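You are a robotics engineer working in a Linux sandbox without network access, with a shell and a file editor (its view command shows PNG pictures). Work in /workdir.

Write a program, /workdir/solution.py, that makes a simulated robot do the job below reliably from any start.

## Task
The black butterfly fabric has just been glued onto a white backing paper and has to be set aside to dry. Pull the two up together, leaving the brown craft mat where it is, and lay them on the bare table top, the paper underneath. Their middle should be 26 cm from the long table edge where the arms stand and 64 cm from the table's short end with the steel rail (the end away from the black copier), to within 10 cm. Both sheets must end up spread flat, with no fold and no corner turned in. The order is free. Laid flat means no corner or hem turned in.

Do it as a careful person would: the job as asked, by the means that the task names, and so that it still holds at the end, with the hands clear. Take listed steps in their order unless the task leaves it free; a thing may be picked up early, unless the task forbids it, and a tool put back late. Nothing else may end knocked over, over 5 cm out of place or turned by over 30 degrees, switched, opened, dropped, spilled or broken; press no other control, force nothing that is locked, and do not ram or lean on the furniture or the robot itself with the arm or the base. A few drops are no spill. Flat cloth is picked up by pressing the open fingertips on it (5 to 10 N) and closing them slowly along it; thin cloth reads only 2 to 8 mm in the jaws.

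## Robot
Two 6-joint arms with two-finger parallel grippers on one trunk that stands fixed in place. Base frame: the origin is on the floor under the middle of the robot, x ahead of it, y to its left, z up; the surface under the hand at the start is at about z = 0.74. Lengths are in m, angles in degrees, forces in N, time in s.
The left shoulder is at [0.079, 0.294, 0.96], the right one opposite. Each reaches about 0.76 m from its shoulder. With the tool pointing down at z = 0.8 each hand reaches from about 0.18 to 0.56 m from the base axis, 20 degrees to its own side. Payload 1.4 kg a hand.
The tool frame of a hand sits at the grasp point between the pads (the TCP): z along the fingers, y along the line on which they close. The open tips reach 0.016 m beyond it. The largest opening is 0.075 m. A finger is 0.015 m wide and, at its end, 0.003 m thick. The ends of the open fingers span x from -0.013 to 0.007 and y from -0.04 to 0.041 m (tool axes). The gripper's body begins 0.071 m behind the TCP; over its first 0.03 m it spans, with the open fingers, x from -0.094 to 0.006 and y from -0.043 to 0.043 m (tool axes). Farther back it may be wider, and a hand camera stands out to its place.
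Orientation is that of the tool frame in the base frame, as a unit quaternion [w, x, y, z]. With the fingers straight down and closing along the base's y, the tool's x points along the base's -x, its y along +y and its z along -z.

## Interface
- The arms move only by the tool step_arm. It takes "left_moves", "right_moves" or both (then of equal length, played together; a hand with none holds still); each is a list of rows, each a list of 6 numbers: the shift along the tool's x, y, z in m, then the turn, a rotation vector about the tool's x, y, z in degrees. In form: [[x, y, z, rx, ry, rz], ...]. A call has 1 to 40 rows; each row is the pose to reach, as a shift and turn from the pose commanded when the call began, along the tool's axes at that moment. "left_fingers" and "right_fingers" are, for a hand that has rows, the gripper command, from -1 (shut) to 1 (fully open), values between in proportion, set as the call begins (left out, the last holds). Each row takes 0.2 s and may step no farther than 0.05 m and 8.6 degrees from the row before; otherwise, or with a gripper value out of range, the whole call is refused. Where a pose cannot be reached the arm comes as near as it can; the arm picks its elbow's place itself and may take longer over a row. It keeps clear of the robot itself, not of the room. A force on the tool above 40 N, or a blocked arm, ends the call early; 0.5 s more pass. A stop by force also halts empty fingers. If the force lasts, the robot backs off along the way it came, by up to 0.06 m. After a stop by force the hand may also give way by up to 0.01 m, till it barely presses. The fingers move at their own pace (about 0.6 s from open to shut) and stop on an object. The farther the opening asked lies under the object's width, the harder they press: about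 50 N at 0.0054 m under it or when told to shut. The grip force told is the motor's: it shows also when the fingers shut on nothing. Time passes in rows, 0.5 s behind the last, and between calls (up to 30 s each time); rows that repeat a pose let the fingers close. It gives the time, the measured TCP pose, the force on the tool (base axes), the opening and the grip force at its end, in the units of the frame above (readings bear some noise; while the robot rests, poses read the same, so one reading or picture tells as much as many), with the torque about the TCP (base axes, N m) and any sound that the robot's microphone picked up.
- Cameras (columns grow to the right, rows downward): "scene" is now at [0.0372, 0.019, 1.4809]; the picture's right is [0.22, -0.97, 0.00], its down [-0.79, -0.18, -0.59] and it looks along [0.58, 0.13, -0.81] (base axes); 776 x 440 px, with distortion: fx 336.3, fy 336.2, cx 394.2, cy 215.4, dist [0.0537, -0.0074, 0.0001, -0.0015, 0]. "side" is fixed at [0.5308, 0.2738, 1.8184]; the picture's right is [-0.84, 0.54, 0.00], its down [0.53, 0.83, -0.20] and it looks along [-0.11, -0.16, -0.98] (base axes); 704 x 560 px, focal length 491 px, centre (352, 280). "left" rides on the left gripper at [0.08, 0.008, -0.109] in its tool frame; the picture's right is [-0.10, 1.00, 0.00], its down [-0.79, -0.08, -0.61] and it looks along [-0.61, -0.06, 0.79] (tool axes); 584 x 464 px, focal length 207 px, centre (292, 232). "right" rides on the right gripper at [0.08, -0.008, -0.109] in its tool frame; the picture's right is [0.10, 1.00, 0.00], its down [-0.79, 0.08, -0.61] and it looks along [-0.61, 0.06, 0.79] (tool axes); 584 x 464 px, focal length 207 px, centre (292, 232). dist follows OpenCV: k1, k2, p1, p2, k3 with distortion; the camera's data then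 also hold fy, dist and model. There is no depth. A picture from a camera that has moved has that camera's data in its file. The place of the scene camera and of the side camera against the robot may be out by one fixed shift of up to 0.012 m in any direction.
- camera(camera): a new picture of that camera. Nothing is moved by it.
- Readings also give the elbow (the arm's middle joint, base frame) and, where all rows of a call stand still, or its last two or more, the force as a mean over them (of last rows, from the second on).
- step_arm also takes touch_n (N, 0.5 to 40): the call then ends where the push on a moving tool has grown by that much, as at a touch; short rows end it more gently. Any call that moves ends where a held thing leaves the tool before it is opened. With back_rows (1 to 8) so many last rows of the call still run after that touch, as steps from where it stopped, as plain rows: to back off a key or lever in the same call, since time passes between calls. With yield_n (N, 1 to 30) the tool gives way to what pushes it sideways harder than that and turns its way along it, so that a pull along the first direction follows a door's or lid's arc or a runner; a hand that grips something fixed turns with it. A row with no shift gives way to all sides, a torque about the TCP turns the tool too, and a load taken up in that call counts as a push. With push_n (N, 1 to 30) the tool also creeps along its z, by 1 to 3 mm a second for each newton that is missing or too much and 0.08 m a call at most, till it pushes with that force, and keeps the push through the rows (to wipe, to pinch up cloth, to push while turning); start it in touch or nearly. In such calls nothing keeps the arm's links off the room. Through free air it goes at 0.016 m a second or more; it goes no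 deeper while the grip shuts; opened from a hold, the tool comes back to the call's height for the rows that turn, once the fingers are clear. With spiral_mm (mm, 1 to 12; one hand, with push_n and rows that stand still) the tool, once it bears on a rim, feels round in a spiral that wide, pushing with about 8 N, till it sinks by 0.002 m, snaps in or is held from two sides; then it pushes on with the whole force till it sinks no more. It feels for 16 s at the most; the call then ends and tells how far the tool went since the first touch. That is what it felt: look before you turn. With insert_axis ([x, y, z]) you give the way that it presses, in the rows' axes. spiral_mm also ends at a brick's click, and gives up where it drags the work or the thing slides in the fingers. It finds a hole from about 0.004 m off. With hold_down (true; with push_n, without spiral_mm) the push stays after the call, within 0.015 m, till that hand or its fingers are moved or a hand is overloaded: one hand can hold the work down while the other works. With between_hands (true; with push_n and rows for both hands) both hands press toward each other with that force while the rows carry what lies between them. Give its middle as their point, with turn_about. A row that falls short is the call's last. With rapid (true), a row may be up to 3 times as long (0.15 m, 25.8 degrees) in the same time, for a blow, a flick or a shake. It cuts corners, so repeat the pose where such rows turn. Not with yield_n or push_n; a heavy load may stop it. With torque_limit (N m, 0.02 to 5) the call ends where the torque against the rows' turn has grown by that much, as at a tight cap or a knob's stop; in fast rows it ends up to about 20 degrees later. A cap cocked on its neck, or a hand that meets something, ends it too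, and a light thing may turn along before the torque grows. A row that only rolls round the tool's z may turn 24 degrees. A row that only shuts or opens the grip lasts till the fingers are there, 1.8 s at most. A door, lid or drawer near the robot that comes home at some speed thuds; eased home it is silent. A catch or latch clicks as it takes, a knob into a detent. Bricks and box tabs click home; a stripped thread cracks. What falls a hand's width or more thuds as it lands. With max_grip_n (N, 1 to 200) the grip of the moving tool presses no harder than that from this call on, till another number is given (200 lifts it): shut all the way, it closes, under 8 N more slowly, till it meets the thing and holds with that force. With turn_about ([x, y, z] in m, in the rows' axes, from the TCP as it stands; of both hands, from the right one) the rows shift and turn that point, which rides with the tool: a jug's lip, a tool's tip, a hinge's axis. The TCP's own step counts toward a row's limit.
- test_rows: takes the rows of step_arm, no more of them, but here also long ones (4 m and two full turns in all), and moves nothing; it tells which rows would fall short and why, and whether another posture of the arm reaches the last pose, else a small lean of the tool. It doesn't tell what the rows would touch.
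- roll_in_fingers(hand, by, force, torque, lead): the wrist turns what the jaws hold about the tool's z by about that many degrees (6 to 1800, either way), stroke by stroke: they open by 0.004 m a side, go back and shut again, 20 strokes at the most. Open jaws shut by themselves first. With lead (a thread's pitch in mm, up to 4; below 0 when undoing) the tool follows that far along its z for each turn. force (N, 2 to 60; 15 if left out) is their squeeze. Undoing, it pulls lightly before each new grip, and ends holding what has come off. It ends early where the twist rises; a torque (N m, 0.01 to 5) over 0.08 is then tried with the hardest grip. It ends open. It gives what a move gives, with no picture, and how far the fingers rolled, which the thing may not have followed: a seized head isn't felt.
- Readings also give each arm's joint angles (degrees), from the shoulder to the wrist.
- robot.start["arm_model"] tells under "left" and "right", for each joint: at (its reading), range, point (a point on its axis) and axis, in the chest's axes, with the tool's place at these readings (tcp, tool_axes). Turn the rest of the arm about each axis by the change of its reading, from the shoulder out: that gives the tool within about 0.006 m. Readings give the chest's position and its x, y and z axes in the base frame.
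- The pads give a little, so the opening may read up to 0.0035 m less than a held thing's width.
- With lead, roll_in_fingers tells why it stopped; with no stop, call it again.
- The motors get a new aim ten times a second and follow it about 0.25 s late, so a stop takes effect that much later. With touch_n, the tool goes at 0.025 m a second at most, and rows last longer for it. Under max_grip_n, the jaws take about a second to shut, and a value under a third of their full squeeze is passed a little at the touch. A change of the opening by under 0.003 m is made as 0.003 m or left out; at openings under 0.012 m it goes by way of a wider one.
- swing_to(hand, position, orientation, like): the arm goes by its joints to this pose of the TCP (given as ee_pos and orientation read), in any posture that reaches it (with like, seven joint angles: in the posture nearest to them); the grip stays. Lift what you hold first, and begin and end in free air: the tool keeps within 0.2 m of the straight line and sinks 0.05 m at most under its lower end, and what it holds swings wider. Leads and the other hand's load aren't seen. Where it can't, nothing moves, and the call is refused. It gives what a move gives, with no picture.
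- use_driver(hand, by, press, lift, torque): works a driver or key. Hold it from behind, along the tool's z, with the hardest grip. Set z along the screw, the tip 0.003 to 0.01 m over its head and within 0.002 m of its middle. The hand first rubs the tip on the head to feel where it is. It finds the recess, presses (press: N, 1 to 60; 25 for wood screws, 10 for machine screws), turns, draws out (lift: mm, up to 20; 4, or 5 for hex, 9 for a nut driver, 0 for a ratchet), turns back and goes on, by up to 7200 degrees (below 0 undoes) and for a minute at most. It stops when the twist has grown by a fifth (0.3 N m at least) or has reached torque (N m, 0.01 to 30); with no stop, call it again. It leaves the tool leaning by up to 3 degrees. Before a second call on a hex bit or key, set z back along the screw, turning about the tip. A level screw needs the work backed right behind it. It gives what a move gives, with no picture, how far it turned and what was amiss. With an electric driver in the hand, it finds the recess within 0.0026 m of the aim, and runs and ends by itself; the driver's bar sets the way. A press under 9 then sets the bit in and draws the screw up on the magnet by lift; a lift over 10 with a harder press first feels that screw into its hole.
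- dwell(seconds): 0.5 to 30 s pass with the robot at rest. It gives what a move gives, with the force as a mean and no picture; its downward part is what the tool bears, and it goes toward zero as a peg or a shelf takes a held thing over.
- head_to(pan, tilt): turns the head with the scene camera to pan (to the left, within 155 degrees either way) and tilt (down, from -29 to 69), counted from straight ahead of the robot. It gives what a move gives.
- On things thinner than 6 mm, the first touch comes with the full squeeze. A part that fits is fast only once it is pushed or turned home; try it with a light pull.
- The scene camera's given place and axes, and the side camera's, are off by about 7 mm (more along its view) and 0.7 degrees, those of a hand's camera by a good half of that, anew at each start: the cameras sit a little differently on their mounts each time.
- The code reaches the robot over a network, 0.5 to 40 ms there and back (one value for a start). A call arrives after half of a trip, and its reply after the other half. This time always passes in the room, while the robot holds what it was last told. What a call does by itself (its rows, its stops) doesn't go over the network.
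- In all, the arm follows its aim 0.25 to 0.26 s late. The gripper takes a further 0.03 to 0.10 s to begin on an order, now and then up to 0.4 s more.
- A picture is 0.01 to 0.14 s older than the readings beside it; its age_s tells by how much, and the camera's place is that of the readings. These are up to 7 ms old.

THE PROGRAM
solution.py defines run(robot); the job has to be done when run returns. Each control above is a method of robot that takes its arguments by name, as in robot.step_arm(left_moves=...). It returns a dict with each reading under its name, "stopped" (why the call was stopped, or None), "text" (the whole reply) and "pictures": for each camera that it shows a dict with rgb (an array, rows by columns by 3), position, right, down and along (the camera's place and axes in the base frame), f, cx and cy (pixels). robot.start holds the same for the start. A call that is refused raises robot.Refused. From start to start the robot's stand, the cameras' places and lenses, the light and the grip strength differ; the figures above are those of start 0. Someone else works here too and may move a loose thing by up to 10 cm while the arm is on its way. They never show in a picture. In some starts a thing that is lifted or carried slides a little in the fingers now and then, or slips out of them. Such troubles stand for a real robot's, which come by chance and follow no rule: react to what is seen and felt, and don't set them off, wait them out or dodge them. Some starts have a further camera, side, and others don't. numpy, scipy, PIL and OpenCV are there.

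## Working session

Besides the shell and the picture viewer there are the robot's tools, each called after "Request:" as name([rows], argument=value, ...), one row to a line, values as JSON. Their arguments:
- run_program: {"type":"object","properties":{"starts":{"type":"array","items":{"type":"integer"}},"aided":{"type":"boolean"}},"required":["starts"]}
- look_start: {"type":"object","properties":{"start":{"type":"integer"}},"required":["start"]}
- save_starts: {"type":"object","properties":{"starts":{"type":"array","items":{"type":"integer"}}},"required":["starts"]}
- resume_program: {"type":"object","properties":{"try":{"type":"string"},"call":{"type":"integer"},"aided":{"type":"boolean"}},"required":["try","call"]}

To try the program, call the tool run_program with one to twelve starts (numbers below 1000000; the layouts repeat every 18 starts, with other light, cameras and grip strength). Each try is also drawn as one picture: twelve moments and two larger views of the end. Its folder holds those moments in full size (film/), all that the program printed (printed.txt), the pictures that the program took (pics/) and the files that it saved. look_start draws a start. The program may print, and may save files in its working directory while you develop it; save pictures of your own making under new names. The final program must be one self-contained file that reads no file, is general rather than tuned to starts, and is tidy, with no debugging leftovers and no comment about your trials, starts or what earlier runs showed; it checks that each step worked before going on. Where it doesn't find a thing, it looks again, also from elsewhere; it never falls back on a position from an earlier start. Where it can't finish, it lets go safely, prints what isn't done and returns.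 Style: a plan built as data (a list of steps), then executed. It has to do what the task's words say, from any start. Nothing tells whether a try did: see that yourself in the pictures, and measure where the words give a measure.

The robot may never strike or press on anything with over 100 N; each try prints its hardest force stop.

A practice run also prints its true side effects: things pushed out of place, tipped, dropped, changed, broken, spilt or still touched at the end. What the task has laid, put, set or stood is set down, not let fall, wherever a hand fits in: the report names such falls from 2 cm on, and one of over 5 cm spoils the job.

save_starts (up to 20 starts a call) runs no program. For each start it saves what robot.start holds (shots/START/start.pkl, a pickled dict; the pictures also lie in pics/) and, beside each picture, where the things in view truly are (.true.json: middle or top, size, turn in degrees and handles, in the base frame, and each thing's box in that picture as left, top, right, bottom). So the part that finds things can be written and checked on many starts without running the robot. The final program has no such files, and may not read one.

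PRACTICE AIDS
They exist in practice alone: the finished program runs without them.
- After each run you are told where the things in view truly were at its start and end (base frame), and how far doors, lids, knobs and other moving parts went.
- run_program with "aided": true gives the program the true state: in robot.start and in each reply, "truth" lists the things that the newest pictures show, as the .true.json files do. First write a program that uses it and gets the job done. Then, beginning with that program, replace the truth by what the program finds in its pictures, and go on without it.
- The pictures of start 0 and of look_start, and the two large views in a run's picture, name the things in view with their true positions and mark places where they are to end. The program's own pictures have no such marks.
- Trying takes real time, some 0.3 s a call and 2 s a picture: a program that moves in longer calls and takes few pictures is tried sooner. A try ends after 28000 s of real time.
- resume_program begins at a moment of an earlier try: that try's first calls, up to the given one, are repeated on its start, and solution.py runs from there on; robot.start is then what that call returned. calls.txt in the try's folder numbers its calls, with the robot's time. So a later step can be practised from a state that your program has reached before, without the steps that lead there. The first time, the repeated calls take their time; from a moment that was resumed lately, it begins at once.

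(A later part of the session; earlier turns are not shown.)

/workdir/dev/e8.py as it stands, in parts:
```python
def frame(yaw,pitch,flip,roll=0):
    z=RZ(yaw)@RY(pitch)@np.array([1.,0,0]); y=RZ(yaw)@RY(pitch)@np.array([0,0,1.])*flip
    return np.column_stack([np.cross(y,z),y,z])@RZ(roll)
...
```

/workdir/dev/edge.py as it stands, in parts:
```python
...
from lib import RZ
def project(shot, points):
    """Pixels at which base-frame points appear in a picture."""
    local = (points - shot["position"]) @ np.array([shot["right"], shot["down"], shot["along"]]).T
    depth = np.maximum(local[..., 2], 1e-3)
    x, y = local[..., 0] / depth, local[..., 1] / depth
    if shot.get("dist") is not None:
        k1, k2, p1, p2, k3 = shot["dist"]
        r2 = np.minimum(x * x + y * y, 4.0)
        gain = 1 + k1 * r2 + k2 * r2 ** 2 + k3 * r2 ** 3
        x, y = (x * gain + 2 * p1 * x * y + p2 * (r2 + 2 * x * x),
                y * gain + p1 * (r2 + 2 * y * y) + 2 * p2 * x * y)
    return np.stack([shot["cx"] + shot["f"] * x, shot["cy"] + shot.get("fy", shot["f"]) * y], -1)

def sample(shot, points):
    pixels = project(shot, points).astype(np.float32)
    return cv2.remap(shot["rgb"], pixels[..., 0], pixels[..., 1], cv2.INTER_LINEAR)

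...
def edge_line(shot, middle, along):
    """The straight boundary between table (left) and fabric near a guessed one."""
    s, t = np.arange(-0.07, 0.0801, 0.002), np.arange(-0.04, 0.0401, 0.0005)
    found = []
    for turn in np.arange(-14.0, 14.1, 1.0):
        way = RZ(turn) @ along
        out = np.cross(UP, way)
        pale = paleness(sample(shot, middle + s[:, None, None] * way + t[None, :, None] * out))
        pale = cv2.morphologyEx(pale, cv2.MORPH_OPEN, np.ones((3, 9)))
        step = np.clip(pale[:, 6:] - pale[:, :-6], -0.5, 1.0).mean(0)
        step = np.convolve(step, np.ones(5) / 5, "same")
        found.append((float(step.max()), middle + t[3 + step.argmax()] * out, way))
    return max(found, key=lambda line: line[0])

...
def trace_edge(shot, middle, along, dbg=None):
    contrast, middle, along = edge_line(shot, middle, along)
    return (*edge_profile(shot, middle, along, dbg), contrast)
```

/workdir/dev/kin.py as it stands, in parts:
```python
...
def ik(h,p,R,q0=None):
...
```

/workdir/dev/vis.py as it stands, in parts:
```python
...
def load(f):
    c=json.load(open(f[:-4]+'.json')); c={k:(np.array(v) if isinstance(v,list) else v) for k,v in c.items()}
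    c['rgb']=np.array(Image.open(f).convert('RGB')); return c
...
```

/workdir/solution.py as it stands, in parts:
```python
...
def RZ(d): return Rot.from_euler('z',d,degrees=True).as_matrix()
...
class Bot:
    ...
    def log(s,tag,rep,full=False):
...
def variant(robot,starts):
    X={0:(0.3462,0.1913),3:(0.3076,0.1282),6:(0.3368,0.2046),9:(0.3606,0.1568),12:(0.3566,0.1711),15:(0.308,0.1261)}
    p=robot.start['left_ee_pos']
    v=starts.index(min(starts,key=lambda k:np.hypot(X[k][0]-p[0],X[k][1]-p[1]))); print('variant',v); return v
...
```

View /tmp/m.png

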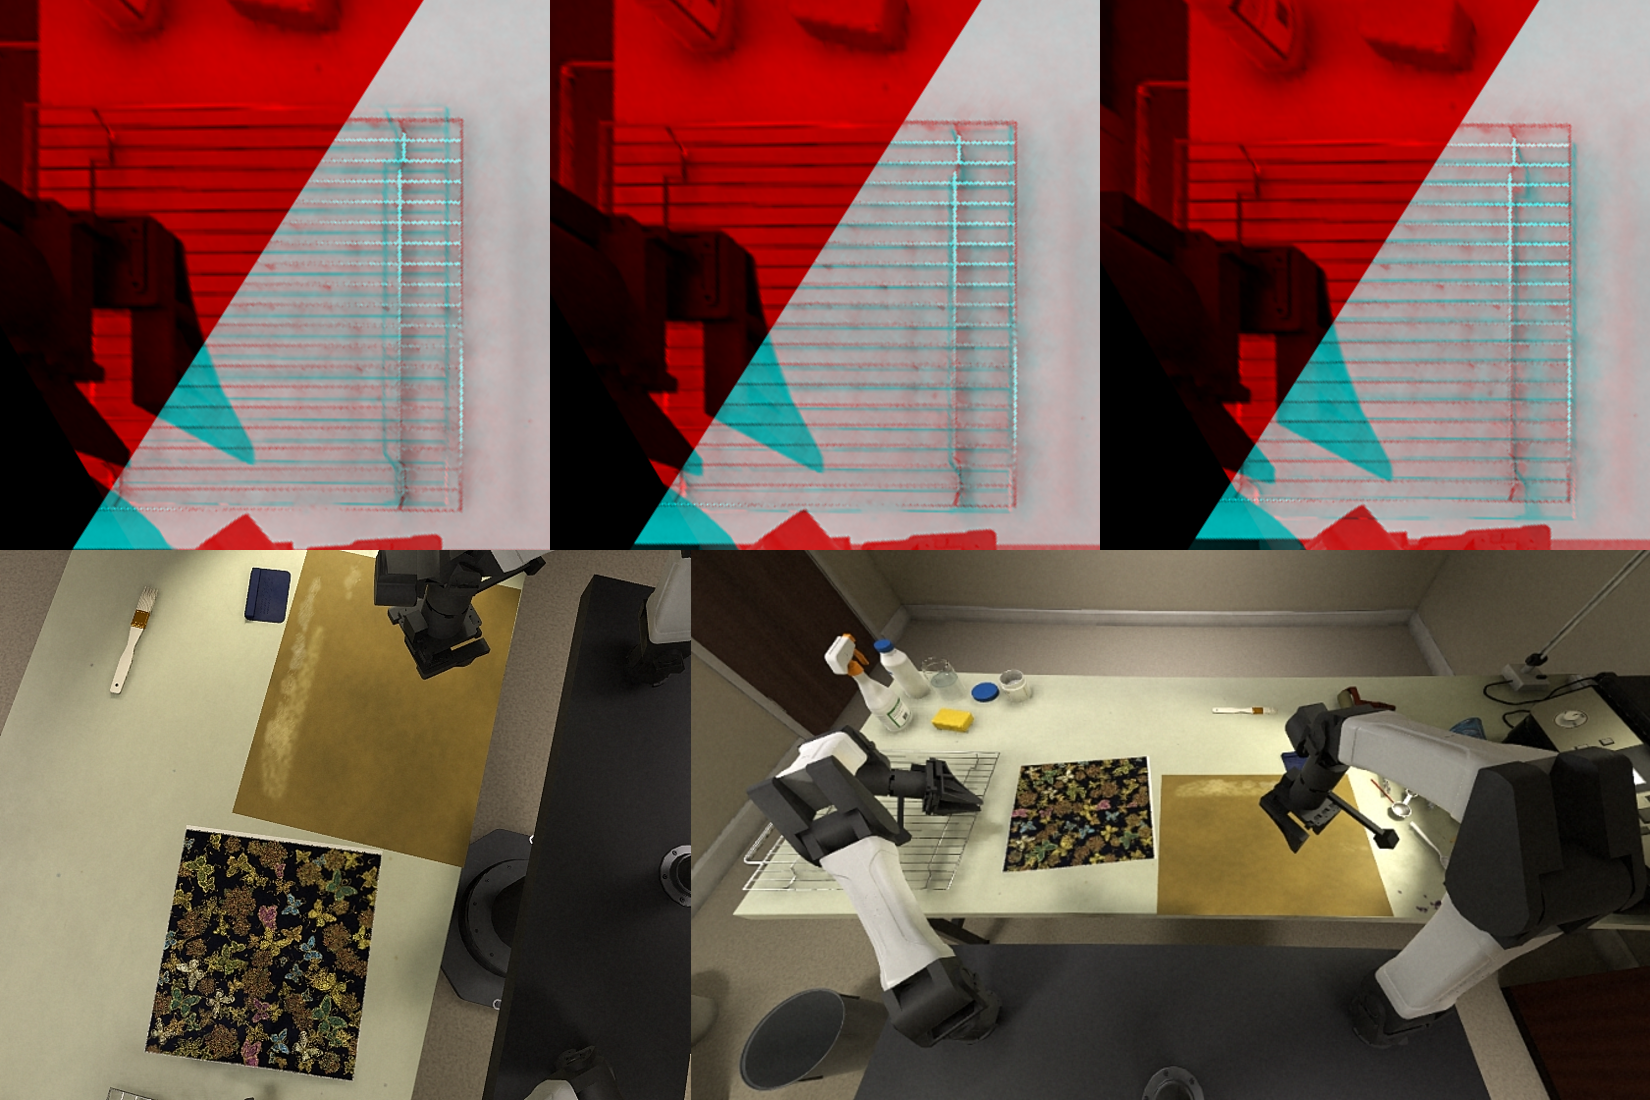

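```bash
cd /workdir; cat > dev/core.py <<'E'
import cv2
import numpy as np
from scipy.spatial.transform import Rotation

HANDS = ("left", "right")
UP = np.array([0.0, 0.0, 1.0])
DOWN = np.diag([-1.0, 1.0, -1.0])
SIDEWAYS = np.array([[-1.0, 0.0, 0.0], [0.0, 0.0, -1.0], [0.0, -1.0, 0.0]])
TABLE_Z = 0.74
FULL_OPENING = 0.075


def about(axis, degrees):
    return Rotation.from_euler(axis, degrees, degrees=True).as_matrix()


def unit(vector):
    return vector / np.linalg.norm(vector)


def heading(vector):
    return float(np.degrees(np.arctan2(vector[1], vector[0])))


def opening(width):
    return float(np.clip(2 * width / FULL_OPENING - 1, -1, 1))


def offset(start, goal):
    """A pose as shift and turn in the tool axes of another."""
    return np.r_[start[1].T @ (goal[0] - start[0]), Rotation.from_matrix(start[1].T @ goal[1]).as_rotvec(degrees=True)]


def rows_needed(start, goal, stride):
    step = offset(start, goal)
    return max(1, int(np.ceil(np.linalg.norm(step[:3]) / stride)), int(np.ceil(np.linalg.norm(step[3:]) / 7.5)))


def between(start, goal, count):
    turn = Rotation.from_matrix(start[1].T @ goal[1]).as_rotvec()
    return [(start[0] + share * (goal[0] - start[0]), start[1] @ Rotation.from_rotvec(share * turn).as_matrix())
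            for share in np.arange(1, count + 1) / count]


class Body:
    def __init__(self, robot):
        self.robot = robot
        self.now = dict(robot.start)
        self.aim = {hand: self.pose(hand) for hand in HANDS}

    def pose(self, hand):
        w, x, y, z = self.now[hand + "_orientation"]
        return np.array(self.now[hand + "_ee_pos"], float), Rotation.from_quat([x, y, z, w]).as_matrix()

    def width(self, hand):
        return self.now[hand + "_grip_width"]

    def play(self, paths, hold=0, **options):
        for hand, path in paths.items():
            rows = [offset(self.aim[hand], pose).tolist() for pose in path]
            options[hand + "_moves"] = rows + rows[-1:] * hold
        self.now.update(self.robot.step_arm(**options))
        for hand, path in paths.items():
            self.aim[hand] = self.pose(hand) if self.now["stopped"] else path[-1]
        self.log(paths)
        return not self.now["stopped"]

    def command(self, goals, stride=0.04, **options):
        count = max(rows_needed(self.aim[hand], goal, stride) for hand, goal in goals.items())
        return self.play({hand: between(self.aim[hand], goal, count) for hand, goal in goals.items()}, **options)

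    def move(self, goals, **options):
        self.aim.update({hand: self.pose(hand) for hand in goals})
        return self.command(goals, **options)

    def picture(self, camera):
        return self.robot.camera(camera=camera)["pictures"][camera]

E
python3 - <<'E'
s=open('/workdir/dev/edge.py').read()
s=s[s.index('def project'):].replace('RZ(turn)','about("z", turn)')
s+='''
def toe(width):
    """The lower fingertip's edge in the tool frame."""
    return np.array([-0.002, width / 2 + 0.003, 0.016])

def camera_shift(shot, pose, width):
    y, z = width / 2 + np.arange(-0.012, 0.0141, 0.0005), np.arange(0.03, -0.0121, -0.0005)
    plane = np.stack(np.broadcast_arrays(0.007, y[None, :], z[:, None]), -1)
    grey = sample(shot, pose[0] + plane @ pose[1].T).mean(2)
    dark = grey < 0.5 * (np.percentile(grey, 5) + np.median(grey[:, y > width / 2]))
    labels = cv2.connectedComponents(dark.astype(np.uint8))[1]
    rows, columns = np.nonzero(dark & (labels == labels[-1, np.searchsorted(y, width / 2 + 0.004)]))
    if len(rows) == 0:
        return np.zeros(3)
    tip = rows <= rows.min() + 3
    shift = np.array([0.0, width / 2 + 0.0012 - y[columns[tip]].mean(), 0.016 - z[rows.min()]])
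    return shift if np.linalg.norm(shift) < 0.009 else np.zeros(3)
'''
open('/workdir/dev/edge2.py','w').write(s)
import pickle
X={k:pickle.load(open(f'/workdir/shots/{k}/start.pkl','rb'))['left_ee_pos'][:2]+pickle.load(open(f'/workdir/shots/{k}/start.pkl','rb'))['right_ee_pos'][:2] for k in range(18)}
open('/workdir/dev/dbg.py','w').write('''
import json
from PIL import Image
STARTS=%r
def variant(robot,starts):
    p=np.array(robot.start['left_ee_pos'][:2]+robot.start['right_ee_pos'][:2])
    return starts.index(min(starts,key=lambda k:np.linalg.norm(np.array(STARTS[k])-p)))
LOG=open('log.txt','w')
def say(*a): print(*a,file=LOG,flush=True)
TAG=['']
def _log(self,hands):
    t=f"{TAG[0]} t={self.now['time_s']}"
    for h in hands:
        p,R=self.pose(h)
        t+=f" {h[0].upper()} p={p.round(4).tolist()} aim-p={(self.aim[h][0]-p).round(3).tolist()} z={R[:,2].round(2).tolist()} F={self.now[h+'_ft_force']} M={self.now[h+'_ft_torque']} w={self.width(h)}"
    say(t.replace(', ',','),self.now['stopped'] or '')
Body.log=_log
COUNT=[0]
def snap(b,tag,cams=('scene',)):
    out={}
    for c in cams:
        try: rep=b.robot.camera(camera=c)
        except b.robot.Refused: continue
        out[c]=rep['pictures'][c]
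        Image.fromarray(out[c]['rgb']).save(f'x{COUNT[0]:02d}_{tag}_{c}.png')
        json.dump({k:(v.tolist() if hasattr(v,'tolist') else v) for k,v in {**out[c],**{k:v for k,v in b.now.items() if k.startswith('left_')},'truth':rep.get('truth')}.items() if k!='rgb'},open(f'x{COUNT[0]:02d}_{tag}_{c}.json','w'))
        for th in rep.get('truth',[]):
            if th['name']=='backing paper' and 'C' not in out:
                out['C']=np.array(th['own_corners'])
                say('  T',tag,th['centre'],str(th['own_corners']).replace(', ',','),'top',th['top_z'],'open',th['lies_open'])
    COUNT[0]+=1
    return out
'''%X)
E
cat > dev/e13.py <<'E'
def natural(h):
    return 0.92*np.degrees(2*h/(24*0.114**3*h)**0.25)
def run(robot):
    b=Body(robot)
    v=variant(robot,[0,1,2,4,5,9])
    squeeze,bite,h0,hmax,grip=[(0.011,0.017,0.033,0.12,200),(0.010,0.017,0.033,0.12,200),(0.011,0.017,0.045,0.12,200),(0.011,0.023,0.033,0.12,200),(0.011,0.017,0.033,0.17,200),(0.011,0.017,0.033,0.12,12)][v]
    say('variant',v)
    SK=28
    TAG[0]='park'
    b.move({'left':(np.array([0.25,0.5,1.0]),DOWN),'right':(np.array([0.2,-0.5,1.0]),DOWN)},stride=0.048)
    robot.head_to(pan=35,tilt=50); snap(b,'end')
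    robot.head_to(pan=0,tilt=58); C=snap(b,'clear')['C']
    c0=C.mean(0); target=c0+[0.10,0.476,0]
    # pre-slide
    RL=about('z',-47)@about('y',-20)@DOWN
    pl=np.array([c0[0],C[0,1]-0.033,0.768]); pr=np.array([c0[0],C[3,1]-0.035,0.766])
    TAG[0]='above'
    b.move({'left':(pl+[0,0,0.04],RL),'right':(pr+[0,0,0.04],DOWN)},left_fingers=-1,right_fingers=-1,stride=0.048)
    snap(b,'hover')
    b.move({'left':(pl,RL),'right':(pr,DOWN)})
    TAG[0]='press'
    b.command({'left':(pl+[-0.004,0.004,-0.028],RL),'right':(pr-[0,0,0.045],DOWN)},stride=0.012,hold=1)
    TAG[0]='slide'
    b.command({'left':(b.aim['left'][0]+[0.005,0.18,0],RL)},stride=0.015,hold=1)
    TAG[0]='unload'
    b.command({h:b.pose(h) for h in HANDS},stride=0.025)
    b.command({h:(b.aim[h][0]+0.06*UP,b.aim[h][1]) for h in HANDS})
    C=snap(b,'slid')['C']
    e=unit(C[0]-C[1]); n=np.cross(UP,e); yaw=heading(e)
    mid=(C[0]+C[1])/2; mid[2]=TABLE_Z
    RR=about('z',yaw)@about('x',30)@about('z',90)@DOWN; P=mid-0.05*n+0.007*e*0
    w=0.03
    RL=about('z',yaw+SK)@about('x',30)@SIDEWAYS; ahead=about('z',SK)@-n
    def lp(at,R=None,width=w):
        R=RL if R is None else R
        return at-R@toe(width),R
    def toe_at():
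        p,R=b.pose('left'); return p+R@toe(b.width('left'))
    TAG[0]='clear'
    b.move({'left':lp(mid-0.11*ahead+0.08*UP),'right':(np.array([mid[0]-0.02,mid[1]-0.35,0.86]),about('z',45)@DOWN)},left_fingers=opening(w),right_fingers=1)
    snap(b,'ready')
    TAG[0]='above'
    b.move({'left':lp(mid-0.055*ahead+0.035*UP),'right':(P+0.06*UP,RR)})
    b.move({'left':lp(mid-0.05*ahead+0.015*UP),'right':(P+0.028*UP,RR)},hold=1)
    shot=snap(b,'above',('left','scene'))['left']
    shift=camera_shift(shot,b.pose('left'),b.width('left')); say('shift',shift.round(4))
    def look(tag,mid,e):
        shot=snap(b,tag,('left',))['left']
        shot={**shot,**{k:np.array(shot[k]) for k in ('right','down','along')},'position':np.array(shot['position'])+b.pose('left')[1]@shift}
        r=trace_edge(shot,mid,e); say('  edge',tag,r[0].round(4),round(heading(r[1]),1),round(r[2],4),round(r[3],2),'toe',toe_at().round(4)); return r
    TAG[0]='press'
    deeper=np.array([0,0,-1.0])-0.4*unit(np.array([0.45,1.0,0]))
    ok=b.command({'left':lp(mid-0.05*ahead-0.012*UP),'right':(b.aim['right'][0]-0.010*UP+0.048*deeper,RR)},stride=0.012,hold=2)
    z0=toe_at()[2]; mid[2]=z0
    for _ in range(3):
        if b.now['right_ft_force'][2]>=11.5: break
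        b.command({'right':(b.aim['right'][0]+0.008*deeper,b.aim['right'][1])},hold=2)
    TAG[0]='unloadL'
    b.command({'left':(b.pose('left')[0]+0.002*UP,b.pose('left')[1])})
    def level():
        TAG[0]='level'; gain=5.0; prev=0
        for _ in range(7):
            axis=unit(np.cross(b.pose('right')[1][:,1],-UP))
            m=float(np.dot(b.now['right_ft_torque'],axis))
            if abs(m)<0.07: return
            if m*prev<0: gain*=0.6
            prev=m
            b.command({'right':(b.aim['right'][0],Rotation.from_rotvec(axis*gain*np.clip(m,-0.4,0.4),degrees=True).as_matrix()@b.aim['right'][1])},hold=2)
    for attempt in range(3):
        level()
        TAG[0]='hump'
        b.command({'right':b.aim['right']},hold=2,right_fingers=opening(FULL_OPENING-squeeze))
        crest,e,rise,_=look('hump',mid,e)
        if 0.004<rise<0.009:
            b.command({'right':b.aim['right']},hold=2,right_fingers=opening(FULL_OPENING-squeeze-0.0035))
            crest,e,rise,_=look('hump',mid,e)
        if rise>=0.007: break
        b.command({'right':(b.aim['right'][0]+0.008*deeper,b.aim['right'][1])},hold=2,right_fingers=1)
    TAG[0]='aim'
    yaw=heading(e); n=np.cross(UP,e); ahead=about('z',SK)@-n; RL=about('z',yaw+SK)@about('x',30)@SIDEWAYS
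    b.move({'left':lp(crest-0.025*ahead+0.004*UP)})
    b.move({'left':lp(crest-0.012*ahead+0.001*UP)},hold=1)
    crest,e,rise,_=look('aim',crest,e)
    TAG[0]='in'
    b.move({'left':lp(crest+bite*ahead-0.002*UP)},stride=0.008,hold=1)
    say('  bite',np.dot(toe_at()-crest,ahead).round(4),'side',np.dot(toe_at()-crest,np.cross(UP,ahead)).round(4),'z',round(toe_at()[2]-z0,4))
    if np.dot(toe_at()-crest,ahead)<bite-0.003:
        b.move({'left':lp(crest+bite*ahead-0.001*UP)},hold=1)
        say('  bite',np.dot(toe_at()-crest,ahead).round(4))
    snap(b,'in',('left','scene'))
    TAG[0]='freeR'
    b.command({'right':b.pose('right')},stride=0.015)
    b.command({'right':(b.aim['right'][0]+0.05*UP-0.02*n,b.aim['right'][1])},stride=0.025)
    snap(b,'free',('left','scene'))
    def held(h,yaw=yaw): return about('z',yaw)@about('x',natural(h))@about('z',SK)@SIDEWAYS
    TAG[0]='raise'
    t=toe_at(); R=held(h0)
    b.move({'left':lp(t+(h0-0.020)*UP-0.001*n,R),'right':(np.array([mid[0]-0.1,mid[1]-0.3,0.92]),about('z',45)@DOWN)},stride=0.04)
    snap(b,'raised',('left','scene'))
    TAG[0]='close'
    b.command({'left':b.aim['left']},hold=4,left_fingers=-1,max_grip_n=grip)
    snap(b,'closed',('left','scene'))
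    if b.width('left')<0.0006:
        print('missed'); b.move({'left':(b.pose('left')[0]+0.1*UP,b.pose('left')[1])}); return
    TAG[0]='lift'
    p=b.pose('left')[0]; b.aim['left']=b.pose('left')
    hs=np.linspace(p[2]-z0,hmax,7)[1:]
    b.play({'left':[(np.array([p[0],p[1]+0.003*k,z0+h]),held(h)) for k,h in enumerate(hs)]})
    snap(b,'lift',('left','scene','side'))
    goal=target+[0,0.165,0]; goal[0]+=p[0]-(C.mean(0)[0])
    TAG[0]='carry'
    p=b.aim['left'][0]; h1=0.06
    path=[]
    for u in np.linspace(0,1,15)[1:]:
        h=hmax+(h1-hmax)*np.clip((u-0.55)/0.45,0,1)
        path.append((np.array([*(p[:2]+u*(goal[:2]-p[:2])),z0+h]),held(h,yaw*(1-u))))
    b.play({'left':path},hold=1)
    snap(b,'lower',('left','scene','side'))
    TAG[0]='open'
    b.command({'left':b.aim['left']},hold=2,left_fingers=opening(0.018))
    snap(b,'open',('left','scene'))
    t=toe_at(); t[2]=z0; R=about('z',SK)@about('x',48)@SIDEWAYS
    TAG[0]='down'
    b.move({'left':lp(t+[0,0.012,0.010],R,0.018)},stride=0.012)
    snap(b,'down',('left','scene'))
    TAG[0]='out'
    b.move({'left':lp(t+[-0.01,0.04,0.022],R,0.018)},stride=0.012)
    snap(b,'out',('left','scene'))
    TAG[0]='park'
    b.move({'left':lp(t+[-0.02,0.05,0.10],R,0.018)})
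    b.move({'left':(np.array([0.25,0.5,1.0]),DOWN),'right':(np.array([0.2,-0.5,1.0]),DOWN)},stride=0.048)
    snap(b,'final',('scene','side'))
E
cat dev/core.py dev/edge2.py dev/dbg.py dev/e13.py > solution.py
cat > dev/fake.py <<'E'
"""Dry run: a kinematic stand-in that checks row limits and reach, replaying old pictures."""
import sys,pickle,os,importlib.util,numpy as np
sys.path.insert(0,'/workdir/dev')
from scipy.spatial.transform import Rotation as Rot
import kin
class Fake:
    class Refused(Exception): pass
    def __init__(s,k):
        s.start=pickle.load(open(f'/workdir/shots/{k}/start.pkl','rb')); s.now=dict(s.start); s.q={h:None for h in('left','right')}; s.t=0
        off=[(0,0),(0.05,-0.05),(0.05,0)][k%3]
        s.C=np.array([[0.567,-0.042,0.74],[0.253,-0.042,0.74],[0.253,-0.39,0.74],[0.567,-0.39,0.74]])+[*off,0]
    def head_to(s,**k): return s.now
    def camera(s,camera):
        if s.t>11 and not hasattr(s,'m'): s.C=s.C+[0.01,0.17,0]; s.m=1
        return dict(pictures=s.start['pictures'],truth=[dict(name='backing paper',centre=s.C.mean(0).tolist(),own_corners=s.C.tolist(),top_z=0.74,lies_open=1)])
    def step_arm(s,**k):
        n=[]
        for h in('left','right'):
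            rows=k.get(h+'_moves')
            if rows is None: assert h+'_fingers' not in k; continue
            n.append(len(rows)); assert 1<=len(rows)<=40,len(rows)
            q=s.now[h+'_orientation']; R=Rot.from_quat([*q[1:],q[0]]).as_matrix(); p=np.array(s.now[h+'_ee_pos']); prev=np.zeros(6)
            for r in rows:
                r=np.array(r); assert np.linalg.norm(r[:3]-prev[:3])<=0.05
                assert np.degrees((Rot.from_rotvec(prev[3:],degrees=True).inv()*Rot.from_rotvec(r[3:],degrees=True)).magnitude())<=8.6
                prev=r; P=p+R@r[:3]; O=R@Rot.from_rotvec(r[3:],degrees=True).as_matrix()
                s.q[h],e=kin.ik(h,P,O,s.q[h])
                if e>0.1: print('UNREACHABLE',round(s.t,1),h,P.round(3),round(e,2),s.q[h].round())
            q=Rot.from_matrix(O).as_quat(); s.now[h+'_ee_pos']=P.tolist(); s.now[h+'_orientation']=[q[3],*q[:3]]
            s.now[h+'_ft_force']=[0,0,12]
            if h+'_fingers' in k: s.now[h+'_grip_width']=max(0.0016,(k[h+'_fingers']+1)*0.0375)
        assert len(set(n))==1
        s.t+=0.2*n[0]+0.5; s.now['time_s']=round(s.t,1)
        return dict(s.now)
if __name__=='__main__':
    os.makedirs('/tmp/fake',exist_ok=True); os.chdir('/tmp/fake')
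    spec=importlib.util.spec_from_file_location('sol','/workdir/solution.py'); m=importlib.util.module_from_spec(spec); spec.loader.exec_module(m)
    m.trace_edge=lambda shot,mid,e,dbg=None:(mid,e,0.012,1.0)
    for k in sys.argv[1:]:
        f=Fake(int(k)); m.run(f); print(k,'time',f.t)
E
python3 dev/fake.py 0 1 2 5
python3 - <<'E'
import sys,glob,re; sys.path.insert(0,'/workdir/dev')
exec(open('/workdir/dev/core.py').read()); exec(open('/workdir/dev/edge2.py').read())
import vis
pos=np.array([0.08,0.008,-0.109]); R=np.array([[-0.10,1.0,0],[-0.79,-0.08,-0.61],[-0.61,-0.06,0.79]]); U,_,Vt=np.linalg.svd(R); R=U@Vt
for s in (0,3,6,9,12,15):
  for t in ('x01','x03'):
    c=vis.load(glob.glob(f'/workdir/runs/013_start{s}/{t}*_left.png')[0])
    Rt=np.array([c['right'],c['down'],c['along']]).T@R; p=c['position']-Rt@pos
    print(s,camera_shift(c,(p,Rt),0.03).round(4),end=' ')
  print()
E
```

```text
0 time 42.900000000000006
UNREACHABLE 2.3 left [ 0.46  -0.125  0.808] 0.88 [47. 80. 14. 64. 90. -0.]
UNREACHABLE 5.8 left [ 0.46  -0.125  0.788] 0.69 [47. 83. 14. 62. 90. -0.]
UNREACHABLE 5.8 left [ 0.46  -0.125  0.768] 0.55 [47. 85. 14. 60. 90. -0.]
UNREACHABLE 6.7 left [ 0.459 -0.124  0.761] 0.43 [47. 85. 14. 60. 90. -0.]
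UNREACHABLE 6.7 left [ 0.458 -0.123  0.754] 0.3 [47. 86. 14. 59. 90. -0.]
UNREACHABLE 6.7 left [ 0.457 -0.122  0.747] 0.19 [47. 87. 14. 59. 90. -0.]
1 time 43.1
UNREACHABLE 37.5 left [0.562 0.429 0.773] 0.1 [-29.  91.  14.  73.  37.  -5.]
UNREACHABLE 37.5 left [0.564 0.43  0.765] 0.45 [-28.  91.  14.  72.  43.  -1.]
UNREACHABLE 37.5 left [0.565 0.432 0.758] 0.9 [-27.  90.  14.  72.  48.   3.]
UNREACHABLE 38.8 left [0.562 0.441 0.762] 1.05 [-28.  90.  14.  73.  48.   2.]
UNREACHABLE 38.8 left [0.559 0.451 0.766] 1.22 [-29.  89.  14.  74.  48.   1.]
UNREACHABLE 38.8 left [0.555 0.46  0.77 ] 1.4 [-30.  89.  14.  75.  48.  -0.]
UNREACHABLE 39.9 left [0.55  0.465 0.809] 1.47 [-31.  85.  14.  80.  48.  -1.]
UNREACHABLE 39.9 left [0.545 0.47  0.848] 1.73 [-32.  80.  14.  84.  48.  -1.]
UNREACHABLE 40.8 left [0.508 0.474 0.867] 0.64 [-32.  73.  22.  88.  53.  -9.]
2 time 42.900000000000006
0 [0. 0. 0.] 0 [0.     0.0044 0.001 ] 
3 [ 0.     -0.0002  0.005 ] 3 [ 0.     -0.0002  0.005 ] 
6 [ 0.     -0.0001 -0.0035] 6 [ 0.     -0.0002 -0.0035] 
9 [ 0.     -0.0011  0.0005] 9 [ 0.     -0.0011  0.0005] 
12 [ 0.     -0.0021 -0.0015] 12 [ 0.     -0.0022 -0.001 ] 
15 [ 0.      0.0015 -0.001 ] 15 [ 0.      0.0015 -0.001 ] Traceback (most recent call last):
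  File "/workdir/dev/fake.py", line 40, in <module>
    f=Fake(int(k)); m.run(f); print(k,'time',f.t)
                    ~~~~~^^^
  File "/workdir/solution.py", line 315, in run
    b.play({'left':[(np.array([p[0],p[1]+0.003*k,z0+h]),held(h)) for k,h in enumerate(hs)]})
    ~~~~~~^^^^^^^^^^^^^^^^^^^^^^^^^^^^^^^^^^^^^^^^^^^^^^^^^^^^^^^^^^^^^^^^^^^^^^^^^^^^^^^^^^
  File "/workdir/solution.py", line 62, in play
    self.now.update(self.robot.step_arm(**options))
                    ~~~~~~~~~~~~~~~~~~~^^^^^^^^^^^
  File "/workdir/dev/fake.py", line 25, in step_arm
    assert np.degrees((Rot.from_rotvec(prev[3:],degrees=True).inv()*Rot.from_rotvec(r[3:],degrees=True)).magnitude())<=8.6
           ^^^^^^^^^^^^^^^^^^^^^^^^^^^^^^^^^^^^^^^^^^^^^^^^^^^^^^^^^^^^^^^^^^^^^^^^^^^^^^^^^^^^^^^^^^^^^^^^^^^^^^^^^^^^^^^
AssertionError
```

```bash
cd /workdir; python3 - <<'E'
s=open('dev/edge2.py').read()
s=s.replace("""    rows, columns = np.nonzero(dark & (labels == labels[-1, np.searchsorted(y, width / 2 + 0.004)]))
    if len(rows) == 0:
        return np.zeros(3)
""","""    at_root = labels[-1, dark[-1] & (y > width / 2 - 0.003)]
    if len(at_root) == 0:
        return np.zeros(3)
    rows, columns = np.nonzero(labels == np.bincount(at_root).argmax())
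""")
open('dev/edge2.py','w').write(s)
s=open('dev/core.py').read()
s=s.replace("""    def move(self""","""    def follow(self, hand, poses, stride=0.04, **options):
        path = [self.aim[hand]]
        for pose in poses:
            path += between(path[-1], pose, rows_needed(path[-1], pose, stride))
        return self.play({hand: path[1:]}, **options)

    def move(self""")
open('dev/core.py','w').write(s)
s=open('dev/e13.py').read()
s=s.replace("b.play({'left':[(np.array([p[0],p[1]+0.003*k,z0+h]),held(h)) for k,h in enumerate(hs)]})","b.follow('left',[(np.array([p[0],p[1]+0.003*k,z0+h]),held(h)) for k,h in enumerate(hs)])")
s=s.replace("b.play({'left':path},hold=1)","b.follow('left',path,hold=1)")
s=s.replace("""    RL=about('z',-47)@about('y',-20)@DOWN
    pl=np.array([c0[0],C[0,1]-0.033,0.768])""","""    pl=np.array([c0[0],C[0,1]-0.033,0.768]); r=pl-[0.06,0.3,0.768]
    RL=about('z',heading(r))@about('y',-np.clip((np.linalg.norm(r)-0.46)/0.0036,18,40))@DOWN
    pass""")
s=s.replace("SK=28","SK=30").replace("R=about('z',SK)@about('x',48)@SIDEWAYS","R=about('z',38)@about('x',45)@SIDEWAYS").replace("target=c0+[0.10,0.476,0]","target=c0+[0.085,0.47,0]")
s=s.replace("t+[0,0.012,0.010]","t+[-0.003,0.012,0.010]").replace("t+[-0.01,0.04,0.022]","t+[-0.025,0.04,0.022]").replace("t+[-0.02,0.05,0.10]","t+[-0.05,0.05,0.10]")
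open('dev/e13.py','w').write(s)
E
cat dev/core.py dev/edge2.py dev/dbg.py dev/e13.py > solution.py; python3 dev/fake.py 0 1 2 4 5 9
```

```text
0 time 43.300000000000004
1 time 43.5
2 time 43.300000000000004
4 time 43.7
5 time 43.9
9 time 43.5
```

Request:
run_program(starts=[0,1,2,4,5,9], aided=true)

```text
start 0: the program ran to its end; ended at 60 s after 64 calls; force stops 0; side effects: none; picture: runs/014_start0/film.png
truly, at the start (base frame, m): backing paper middle [0.41, -0.216, 0.74], its own corners [[0.567, -0.042, 0.74], [0.253, -0.042, 0.74], [0.253, -0.39, 0.74], [0.567, -0.39, 0.74]], 100% lying open; craft table gluing end top [0.51, 0.26, 0.74], turned 180.0 degrees; butterfly fabric middle [0.41, -0.213, 0.741], its own corners [[0.567, -0.042, 0.741], [0.253, -0.042, 0.741], [0.253, -0.384, 0.741], [0.567, -0.384, 0.741]], 100% lying open; craft mat middle [0.438, -0.205, 0.74], its own corners [[0.623, 0.048, 0.74], [0.245, 0.042, 0.74], [0.253, -0.458, 0.74], [0.631, -0.452, 0.74]], 100% lying open
truly, at the end (base frame, m): backing paper middle [0.516, 0.269, 0.74], its own corners [[0.654, 0.458, 0.74], [0.342, 0.426, 0.74], [0.377, 0.08, 0.74], [0.689, 0.112, 0.74]], 100% lying open; craft table gluing end top [0.51, 0.26, 0.74], turned 180.0 degrees; butterfly fabric middle [0.515, 0.272, 0.741], its own corners [[0.654, 0.458, 0.741], [0.342, 0.426, 0.741], [0.376, 0.086, 0.741], [0.689, 0.117, 0.741]], 100% lying open; long acrylic block middle [0.31, -0.649, 0.746], turned -166.0 degrees; plastic spoon middle [0.412, -0.591, 0.746], turned 23.0 degrees; lace daisy middle [0.382, -0.65, 0.75], turned to 0.0 degrees (shut -100.0, open 100.0); lace daisy middle [0.395, -0.634, 0.75], turned to 0.0 degrees (shut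 -100.0, open 100.0); lace daisy middle [0.372, -0.668, 0.75], turned to 0.0 degrees (shut -100.0, open 100.0); lace daisy middle [0.366, -0.688, 0.75], turned to -0.0 degrees (shut -100.0, open 100.0); lace daisy middle [0.363, -0.708, 0.75], turned to -0.0 degrees (shut -100.0, open 100.0); square acrylic block middle [0.448, -0.586, 0.744], turned -153.0 degrees; lace daisy middle [0.362, -0.729, 0.75], turned to -0.0 degrees (shut -100.0, open 100.0); drying rack middle [0.485, 0.685, 0.751], turned 180.0 degrees; dabbing sponge middle [0.316, -0.771, 0.749]; lace daisy middle [0.363, -0.75, 0.75], turned to -0.0 degrees (shut -100.0, open 100.0); craft stick middle [0.454, -0.684, 0.741], turned 118.0 degrees
truly, parts that move: lace daisy turns from -100 (shut) to 100 (open) degrees: 0 at the start, 0 to 0 on the way, 0 at the end; lace daisy turns from -100 (shut) to 100 (open) degrees: 0 at the start, 0 to 0 on the way, 0 at the end; lace daisy turns from -100 (shut) to 100 (open) degrees: -0 at the start, -0 to -0 on the way, -0 at the end; lace daisy turns from -100 (shut) to 100 (open) degrees: 0 at the start, 0 to 0 on the way, 0 at the end; lace daisy turns from -100 (shut) to 100 (open) degrees: 0 at the start, 0 to 0 on the way, 0 at the end; lace daisy turns from -100 (shut) to 100 (open) degrees: -0 at the start, -0 to -0 on the way, -0 at the end; lace daisy turns from -100 (shut) to 100 (open) degrees: -0 at the start, -0 to -0 on the way, -0 at the end; lace daisy turns from -100 (shut) to 100 (open) degrees: -0 at the start, -0 to -0 on the way, -0 at the end

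start 1: the program ran to its end; ended at 58 s after 64 calls; force stops 0; side effects: none; picture: runs/014_start1/film.png
truly, at the start (base frame, m): backing paper middle [0.46, -0.266, 0.74], its own corners [[0.617, -0.092, 0.74], [0.303, -0.092, 0.74], [0.303, -0.44, 0.74], [0.617, -0.44, 0.74]], 100% lying open; craft table gluing end top [0.56, 0.21, 0.74], turned 180.0 degrees; butterfly fabric middle [0.46, -0.263, 0.741], its own corners [[0.617, -0.092, 0.741], [0.303, -0.092, 0.741], [0.303, -0.434, 0.741], [0.617, -0.434, 0.741]], 100% lying open; craft mat middle [0.488, -0.255, 0.74], its own corners [[0.673, -0.002, 0.74], [0.295, -0.008, 0.74], [0.303, -0.508, 0.74], [0.681, -0.502, 0.74]], 100% lying open
truly, at the end (base frame, m): backing paper middle [0.556, 0.212, 0.741], its own corners [[0.708, 0.39, 0.74], [0.395, 0.383, 0.74], [0.403, 0.035, 0.74], [0.717, 0.042, 0.74]], 100% lying open; craft table gluing end top [0.56, 0.21, 0.74], turned 180.0 degrees; butterfly fabric middle [0.556, 0.215, 0.741], its own corners [[0.708, 0.39, 0.741], [0.395, 0.383, 0.741], [0.403, 0.041, 0.741], [0.717, 0.048, 0.741]], 100% lying open; long acrylic block middle [0.36, -0.699, 0.746], turned -166.0 degrees; plastic spoon middle [0.462, -0.641, 0.746], turned 23.0 degrees; lace daisy middle [0.432, -0.7, 0.75], turned to 0.0 degrees (shut -100.0, open 100.0); lace daisy middle [0.445, -0.684, 0.75], turned to 0.0 degrees (shut -100.0, open 100.0); lace daisy middle [0.422, -0.718, 0.75], turned to 0.0 degrees (shut -100.0, open 100.0); drying rack middle [0.535, 0.635, 0.751], turned 180.0 degrees; lace daisy middle [0.416, -0.738, 0.75], turned to -0.0 degrees (shut -100.0, open 100.0); square acrylic block middle [0.498, -0.636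, 0.744], turned -153.0 degrees; lace daisy middle [0.413, -0.758, 0.75], turned to -0.0 degrees (shut -100.0, open 100.0); lace daisy middle [0.412, -0.779, 0.75], turned to -0.0 degrees (shut -100.0, open 100.0); dabbing sponge middle [0.366, -0.821, 0.749]; lace daisy middle [0.413, -0.8, 0.75], turned to -0.0 degrees (shut -100.0, open 100.0)
truly, parts that move: lace daisy turns from -100 (shut) to 100 (open) degrees: 0 at the start, 0 to 0 on the way, 0 at the end; lace daisy turns from -100 (shut) to 100 (open) degrees: 0 at the start, 0 to 0 on the way, 0 at the end; lace daisy turns from -100 (shut) to 100 (open) degrees: 0 at the start, 0 to 0 on the way, 0 at the end; lace daisy turns from -100 (shut) to 100 (open) degrees: 0 at the start, 0 to 0 on the way, 0 at the end; lace daisy turns from -100 (shut) to 100 (open) degrees: -0 at the start, -0 to -0 on the way, -0 at the end; lace daisy turns from -100 (shut) to 100 (open) degrees: -0 at the start, -0 to -0 on the way, -0 at the end; lace daisy turns from -100 (shut) to 100 (open) degrees: -0 at the start, -0 to -0 on the way, -0 at the end; lace daisy turns from -100 (shut) to 100 (open) degrees: -0 at the start, -0 to -0 on the way, -0 at the end

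start 2: the program ran to its end; ended at 62 s after 64 calls; force stops 0; side effects: none; picture: runs/014_start2/film.png
truly, at the start (base frame, m): backing paper middle [0.46, -0.216, 0.74], its own corners [[0.617, -0.042, 0.74], [0.303, -0.042, 0.74], [0.303, -0.39, 0.74], [0.617, -0.39, 0.74]], 100% lying open; craft table gluing end top [0.56, 0.26, 0.74], turned 180.0 degrees; butterfly fabric middle [0.46, -0.213, 0.741], its own corners [[0.617, -0.042, 0.741], [0.303, -0.042, 0.741], [0.303, -0.384, 0.741], [0.617, -0.384, 0.741]], 100% lying open; craft mat middle [0.488, -0.205, 0.74], its own corners [[0.673, 0.048, 0.74], [0.295, 0.042, 0.74], [0.303, -0.458, 0.74], [0.681, -0.452, 0.74]], 100% lying open
truly, at the end (base frame, m): backing paper middle [0.597, 0.269, 0.741], its own corners [[0.708, 0.475, 0.74], [0.404, 0.401, 0.74], [0.486, 0.063, 0.74], [0.791, 0.137, 0.74]], 100% lying open; craft table gluing end top [0.56, 0.26, 0.74], turned 180.0 degrees; butterfly fabric middle [0.596, 0.272, 0.741], its own corners [[0.708, 0.475, 0.741], [0.404, 0.401, 0.741], [0.484, 0.068, 0.741], [0.789, 0.143, 0.741]], 100% lying open; long acrylic block middle [0.36, -0.649, 0.746], turned -166.0 degrees; plastic spoon middle [0.462, -0.591, 0.746], turned 23.0 degrees; lace daisy middle [0.432, -0.65, 0.75], turned to 0.0 degrees (shut -100.0, open 100.0); lace daisy middle [0.422, -0.668, 0.75], turned to 0.0 degrees (shut -100.0, open 100.0); lace daisy middle [0.445, -0.634, 0.75], turned to 0.0 degrees (shut -100.0, open 100.0); lace daisy middle [0.416, -0.688, 0.75], turned to -0.0 degrees (shut -100.0, open 100.0); lace daisy middle [0.413, -0.708, 0.75], turned to -0.0 degrees (shut -100.0, open 100.0); lace daisy middle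 [0.412, -0.729, 0.75], turned to -0.0 degrees (shut -100.0, open 100.0); square acrylic block middle [0.498, -0.586, 0.744], turned -153.0 degrees; dabbing sponge middle [0.366, -0.771, 0.749]; drying rack middle [0.535, 0.685, 0.751], turned 180.0 degrees; lace daisy middle [0.413, -0.75, 0.75], turned to -0.0 degrees (shut -100.0, open 100.0); stop button middle [0.358, -0.892, 0.907], slid to -0.0 (shut 0.0, open 0.002)
truly, parts that move: reset button slides from 0 (shut) to 2 (open) mm: -0 at the start, -0 to -0 on the way, -0 at the end; copy button slides from 0 (shut) to 2 (open) mm: -0 at the start, -0 to -0 on the way, -0 at the end; lace daisy turns from -100 (shut) to 100 (open) degrees: 0 at the start, 0 to 0 on the way, 0 at the end; lace daisy turns from -100 (shut) to 100 (open) degrees: 0 at the start, 0 to 0 on the way, 0 at the end; lace daisy turns from -100 (shut) to 100 (open) degrees: 0 at the start, 0 to 0 on the way, 0 at the end; lace daisy turns from -100 (shut) to 100 (open) degrees: -0 at the start, -0 to -0 on the way, -0 at the end; lace daisy turns from -100 (shut) to 100 (open) degrees: -0 at the start, -0 to -0 on the way, -0 at the end; lace daisy turns from -100 (shut) to 100 (open) degrees: -0 at the start, -0 to -0 on the way, -0 at the end

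start 4: the program ran to its end; ended at 59 s after 61 calls; force stops 0; side effects: none; picture: runs/014_start4/film.png
truly, at the start (base frame, m): backing paper middle [0.46, -0.266, 0.74], its own corners [[0.617, -0.092, 0.74], [0.303, -0.092, 0.74], [0.303, -0.44, 0.74], [0.617, -0.44, 0.74]], 100% lying open; craft table gluing end top [0.56, 0.21, 0.74], turned 180.0 degrees; butterfly fabric middle [0.46, -0.263, 0.741], its own corners [[0.617, -0.092, 0.741], [0.303, -0.092, 0.741], [0.303, -0.434, 0.741], [0.617, -0.434, 0.741]], 100% lying open; craft mat middle [0.488, -0.255, 0.74], its own corners [[0.673, -0.002, 0.74], [0.295, -0.008, 0.74], [0.303, -0.508, 0.74], [0.681, -0.502, 0.74]], 100% lying open
truly, at the end (base frame, m): backing paper middle [0.575, 0.224, 0.743], its own corners [[0.732, 0.397, 0.749], [0.425, 0.394, 0.775], [0.417, 0.052, 0.74], [0.731, 0.049, 0.74]], 100% lying open; craft table gluing end top [0.56, 0.21, 0.74], turned 180.0 degrees; butterfly fabric middle [0.575, 0.227, 0.743], its own corners [[0.732, 0.396, 0.749], [0.425, 0.394, 0.775], [0.417, 0.057, 0.741], [0.731, 0.055, 0.741]], 100% lying open; long acrylic block middle [0.36, -0.699, 0.746], turned -166.0 degrees; plastic spoon middle [0.462, -0.641, 0.746], turned 23.0 degrees; lace daisy middle [0.432, -0.7, 0.75], turned to 0.0 degrees (shut -100.0, open 100.0); lace daisy middle [0.445, -0.684, 0.75], turned to 0.0 degrees (shut -100.0, open 100.0); drying rack middle [0.535, 0.637, 0.751], turned 180.0 degrees; lace daisy middle [0.422, -0.718, 0.75], turned to 0.0 degrees (shut -100.0, open 100.0); lace daisy middle [0.416, -0.738, 0.75], turned to -0.0 degrees (shut -100.0, open 100.0); square acrylic block middle [0.498, -0.636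, 0.744], turned -153.0 degrees; lace daisy middle [0.413, -0.758, 0.75], turned to -0.0 degrees (shut -100.0, open 100.0); lace daisy middle [0.412, -0.779, 0.75], turned to -0.0 degrees (shut -100.0, open 100.0); dabbing sponge middle [0.366, -0.821, 0.749]; lace daisy middle [0.413, -0.8, 0.75], turned to -0.0 degrees (shut -100.0, open 100.0)
truly, parts that move: lace daisy turns from -100 (shut) to 100 (open) degrees: 0 at the start, 0 to 0 on the way, 0 at the end; lace daisy turns from -100 (shut) to 100 (open) degrees: 0 at the start, 0 to 0 on the way, 0 at the end; lace daisy turns from -100 (shut) to 100 (open) degrees: 0 at the start, 0 to 0 on the way, 0 at the end; lace daisy turns from -100 (shut) to 100 (open) degrees: -0 at the start, -0 to -0 on the way, -0 at the end; lace daisy turns from -100 (shut) to 100 (open) degrees: -0 at the start, -0 to -0 on the way, -0 at the end; lace daisy turns from -100 (shut) to 100 (open) degrees: -0 at the start, -0 to -0 on the way, -0 at the end; lace daisy turns from -100 (shut) to 100 (open) degrees: 0 at the start, 0 to 0 on the way, 0 at the end; lace daisy turns from -100 (shut) to 100 (open) degrees: 0 at the start, 0 to 0 on the way, 0 at the end

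start 5: the program ran to its end; ended at 65 s after 68 calls; force stops 0; side effects: none; picture: runs/014_start5/film.png
truly, at the start (base frame, m): backing paper middle [0.46, -0.216, 0.74], its own corners [[0.617, -0.042, 0.74], [0.303, -0.042, 0.74], [0.303, -0.39, 0.74], [0.617, -0.39, 0.74]], 100% lying open; craft table gluing end top [0.56, 0.26, 0.74], turned 180.0 degrees; butterfly fabric middle [0.46, -0.213, 0.741], its own corners [[0.617, -0.042, 0.741], [0.303, -0.042, 0.741], [0.303, -0.384, 0.741], [0.617, -0.384, 0.741]], 100% lying open; craft mat middle [0.488, -0.205, 0.74], its own corners [[0.673, 0.048, 0.74], [0.295, 0.042, 0.74], [0.303, -0.458, 0.74], [0.681, -0.452, 0.74]], 100% lying open
truly, at the end (base frame, m): backing paper middle [0.558, 0.271, 0.74], its own corners [[0.717, 0.443, 0.74], [0.404, 0.447, 0.74], [0.399, 0.1, 0.74], [0.713, 0.096, 0.74]], 100% lying open; craft table gluing end top [0.56, 0.26, 0.74], turned 180.0 degrees; butterfly fabric middle [0.558, 0.274, 0.741], its own corners [[0.717, 0.443, 0.741], [0.404, 0.447, 0.741], [0.399, 0.105, 0.741], [0.713, 0.101, 0.741]], 100% lying open; long acrylic block middle [0.36, -0.649, 0.746], turned -166.0 degrees; plastic spoon middle [0.462, -0.591, 0.746], turned 23.0 degrees; lace daisy middle [0.432, -0.65, 0.75], turned to 0.0 degrees (shut -100.0, open 100.0); lace daisy middle [0.422, -0.668, 0.75], turned to 0.0 degrees (shut -100.0, open 100.0); lace daisy middle [0.445, -0.634, 0.75], turned to 0.0 degrees (shut -100.0, open 100.0); lace daisy middle [0.416, -0.688, 0.75], turned to -0.0 degrees (shut -100.0, open 100.0); lace daisy middle [0.413, -0.708, 0.75], turned to -0.0 degrees (shut -100.0, open 100.0); lace daisy middle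 [0.412, -0.729, 0.75], turned to -0.0 degrees (shut -100.0, open 100.0); dabbing sponge middle [0.366, -0.771, 0.749]; square acrylic block middle [0.498, -0.586, 0.744], turned -153.0 degrees; lace daisy middle [0.413, -0.75, 0.75], turned to -0.0 degrees (shut -100.0, open 100.0); drying rack middle [0.535, 0.685, 0.751], turned 180.0 degrees; stop button middle [0.358, -0.892, 0.907], slid to -0.0 (shut 0.0, open 0.002)
truly, parts that move: lace daisy turns from -100 (shut) to 100 (open) degrees: 0 at the start, 0 to 0 on the way, 0 at the end; lace daisy turns from -100 (shut) to 100 (open) degrees: 0 at the start, 0 to 0 on the way, 0 at the end; lace daisy turns from -100 (shut) to 100 (open) degrees: 0 at the start, 0 to 0 on the way, 0 at the end; lace daisy turns from -100 (shut) to 100 (open) degrees: -0 at the start, -0 to -0 on the way, -0 at the end; lace daisy turns from -100 (shut) to 100 (open) degrees: -0 at the start, -0 to -0 on the way, -0 at the end; lace daisy turns from -100 (shut) to 100 (open) degrees: -0 at the start, -0 to -0 on the way, -0 at the end; lace daisy turns from -100 (shut) to 100 (open) degrees: -0 at the start, -0 to -0 on the way, -0 at the end; lace daisy turns from -100 (shut) to 100 (open) degrees: -0 at the start, -0 to -0 on the way, -0 at the end

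start 9: the program ran to its end; ended at 58 s after 62 calls; force stops 0; side effects: none; picture: runs/014_start9/film.png
truly, at the start (base frame, m): backing paper middle [0.41, -0.216, 0.74], its own corners [[0.567, -0.042, 0.74], [0.253, -0.042, 0.74], [0.253, -0.39, 0.74], [0.567, -0.39, 0.74]], 100% lying open; craft table gluing end top [0.51, 0.26, 0.74], turned 180.0 degrees; butterfly fabric middle [0.41, -0.213, 0.741], its own corners [[0.567, -0.042, 0.741], [0.253, -0.042, 0.741], [0.253, -0.384, 0.741], [0.567, -0.384, 0.741]], 100% lying open; craft mat middle [0.438, -0.205, 0.74], its own corners [[0.623, 0.048, 0.74], [0.245, 0.042, 0.74], [0.253, -0.458, 0.74], [0.631, -0.452, 0.74]], 100% lying open
truly, at the end (base frame, m): backing paper middle [0.515, 0.271, 0.741], its own corners [[0.665, 0.45, 0.741], [0.353, 0.44, 0.744], [0.364, 0.092, 0.74], [0.678, 0.102, 0.74]], 100% lying open; craft table gluing end top [0.51, 0.26, 0.74], turned 180.0 degrees; butterfly fabric middle [0.515, 0.273, 0.742], its own corners [[0.665, 0.45, 0.742], [0.353, 0.439, 0.744], [0.364, 0.098, 0.741], [0.677, 0.108, 0.741]], 100% lying open; long acrylic block middle [0.31, -0.649, 0.746], turned -166.0 degrees; plastic spoon middle [0.412, -0.591, 0.746], turned 23.0 degrees; lace daisy middle [0.382, -0.65, 0.75], turned to 0.0 degrees (shut -100.0, open 100.0); lace daisy middle [0.395, -0.634, 0.75], turned to 0.0 degrees (shut -100.0, open 100.0); lace daisy middle [0.372, -0.668, 0.75], turned to 0.0 degrees (shut -100.0, open 100.0); lace daisy middle [0.366, -0.688, 0.75], turned to -0.0 degrees (shut -100.0, open 100.0); lace daisy middle [0.363, -0.708, 0.75], turned to -0.0 degrees (shut -100.0, open 100.0); square acrylic block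 middle [0.448, -0.586, 0.744], turned -153.0 degrees; lace daisy middle [0.362, -0.729, 0.75], turned to -0.0 degrees (shut -100.0, open 100.0); drying rack middle [0.485, 0.685, 0.751], turned 180.0 degrees; dabbing sponge middle [0.316, -0.771, 0.749]; lace daisy middle [0.363, -0.75, 0.75], turned to -0.0 degrees (shut -100.0, open 100.0); craft stick middle [0.454, -0.684, 0.741], turned 118.0 degrees
truly, parts that move: lace daisy turns from -100 (shut) to 100 (open) degrees: 0 at the start, 0 to 0 on the way, 0 at the end; lace daisy turns from -100 (shut) to 100 (open) degrees: -0 at the start, -0 to -0 on the way, -0 at the end; lace daisy turns from -100 (shut) to 100 (open) degrees: 0 at the start, 0 to 0 on the way, 0 at the end; lace daisy turns from -100 (shut) to 100 (open) degrees: 0 at the start, 0 to 0 on the way, 0 at the end; lace daisy turns from -100 (shut) to 100 (open) degrees: 0 at the start, 0 to 0 on the way, 0 at the end; lace daisy turns from -100 (shut) to 100 (open) degrees: -0 at the start, -0 to -0 on the way, -0 at the end; copy button slides from 0 (shut) to 2 (open) mm: -0 at the start, -0 to -0 on the way, -0 at the end; lace daisy turns from -100 (shut) to 100 (open) degrees: -0 at the start, -0 to -0 on the way, -0 at the end
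```

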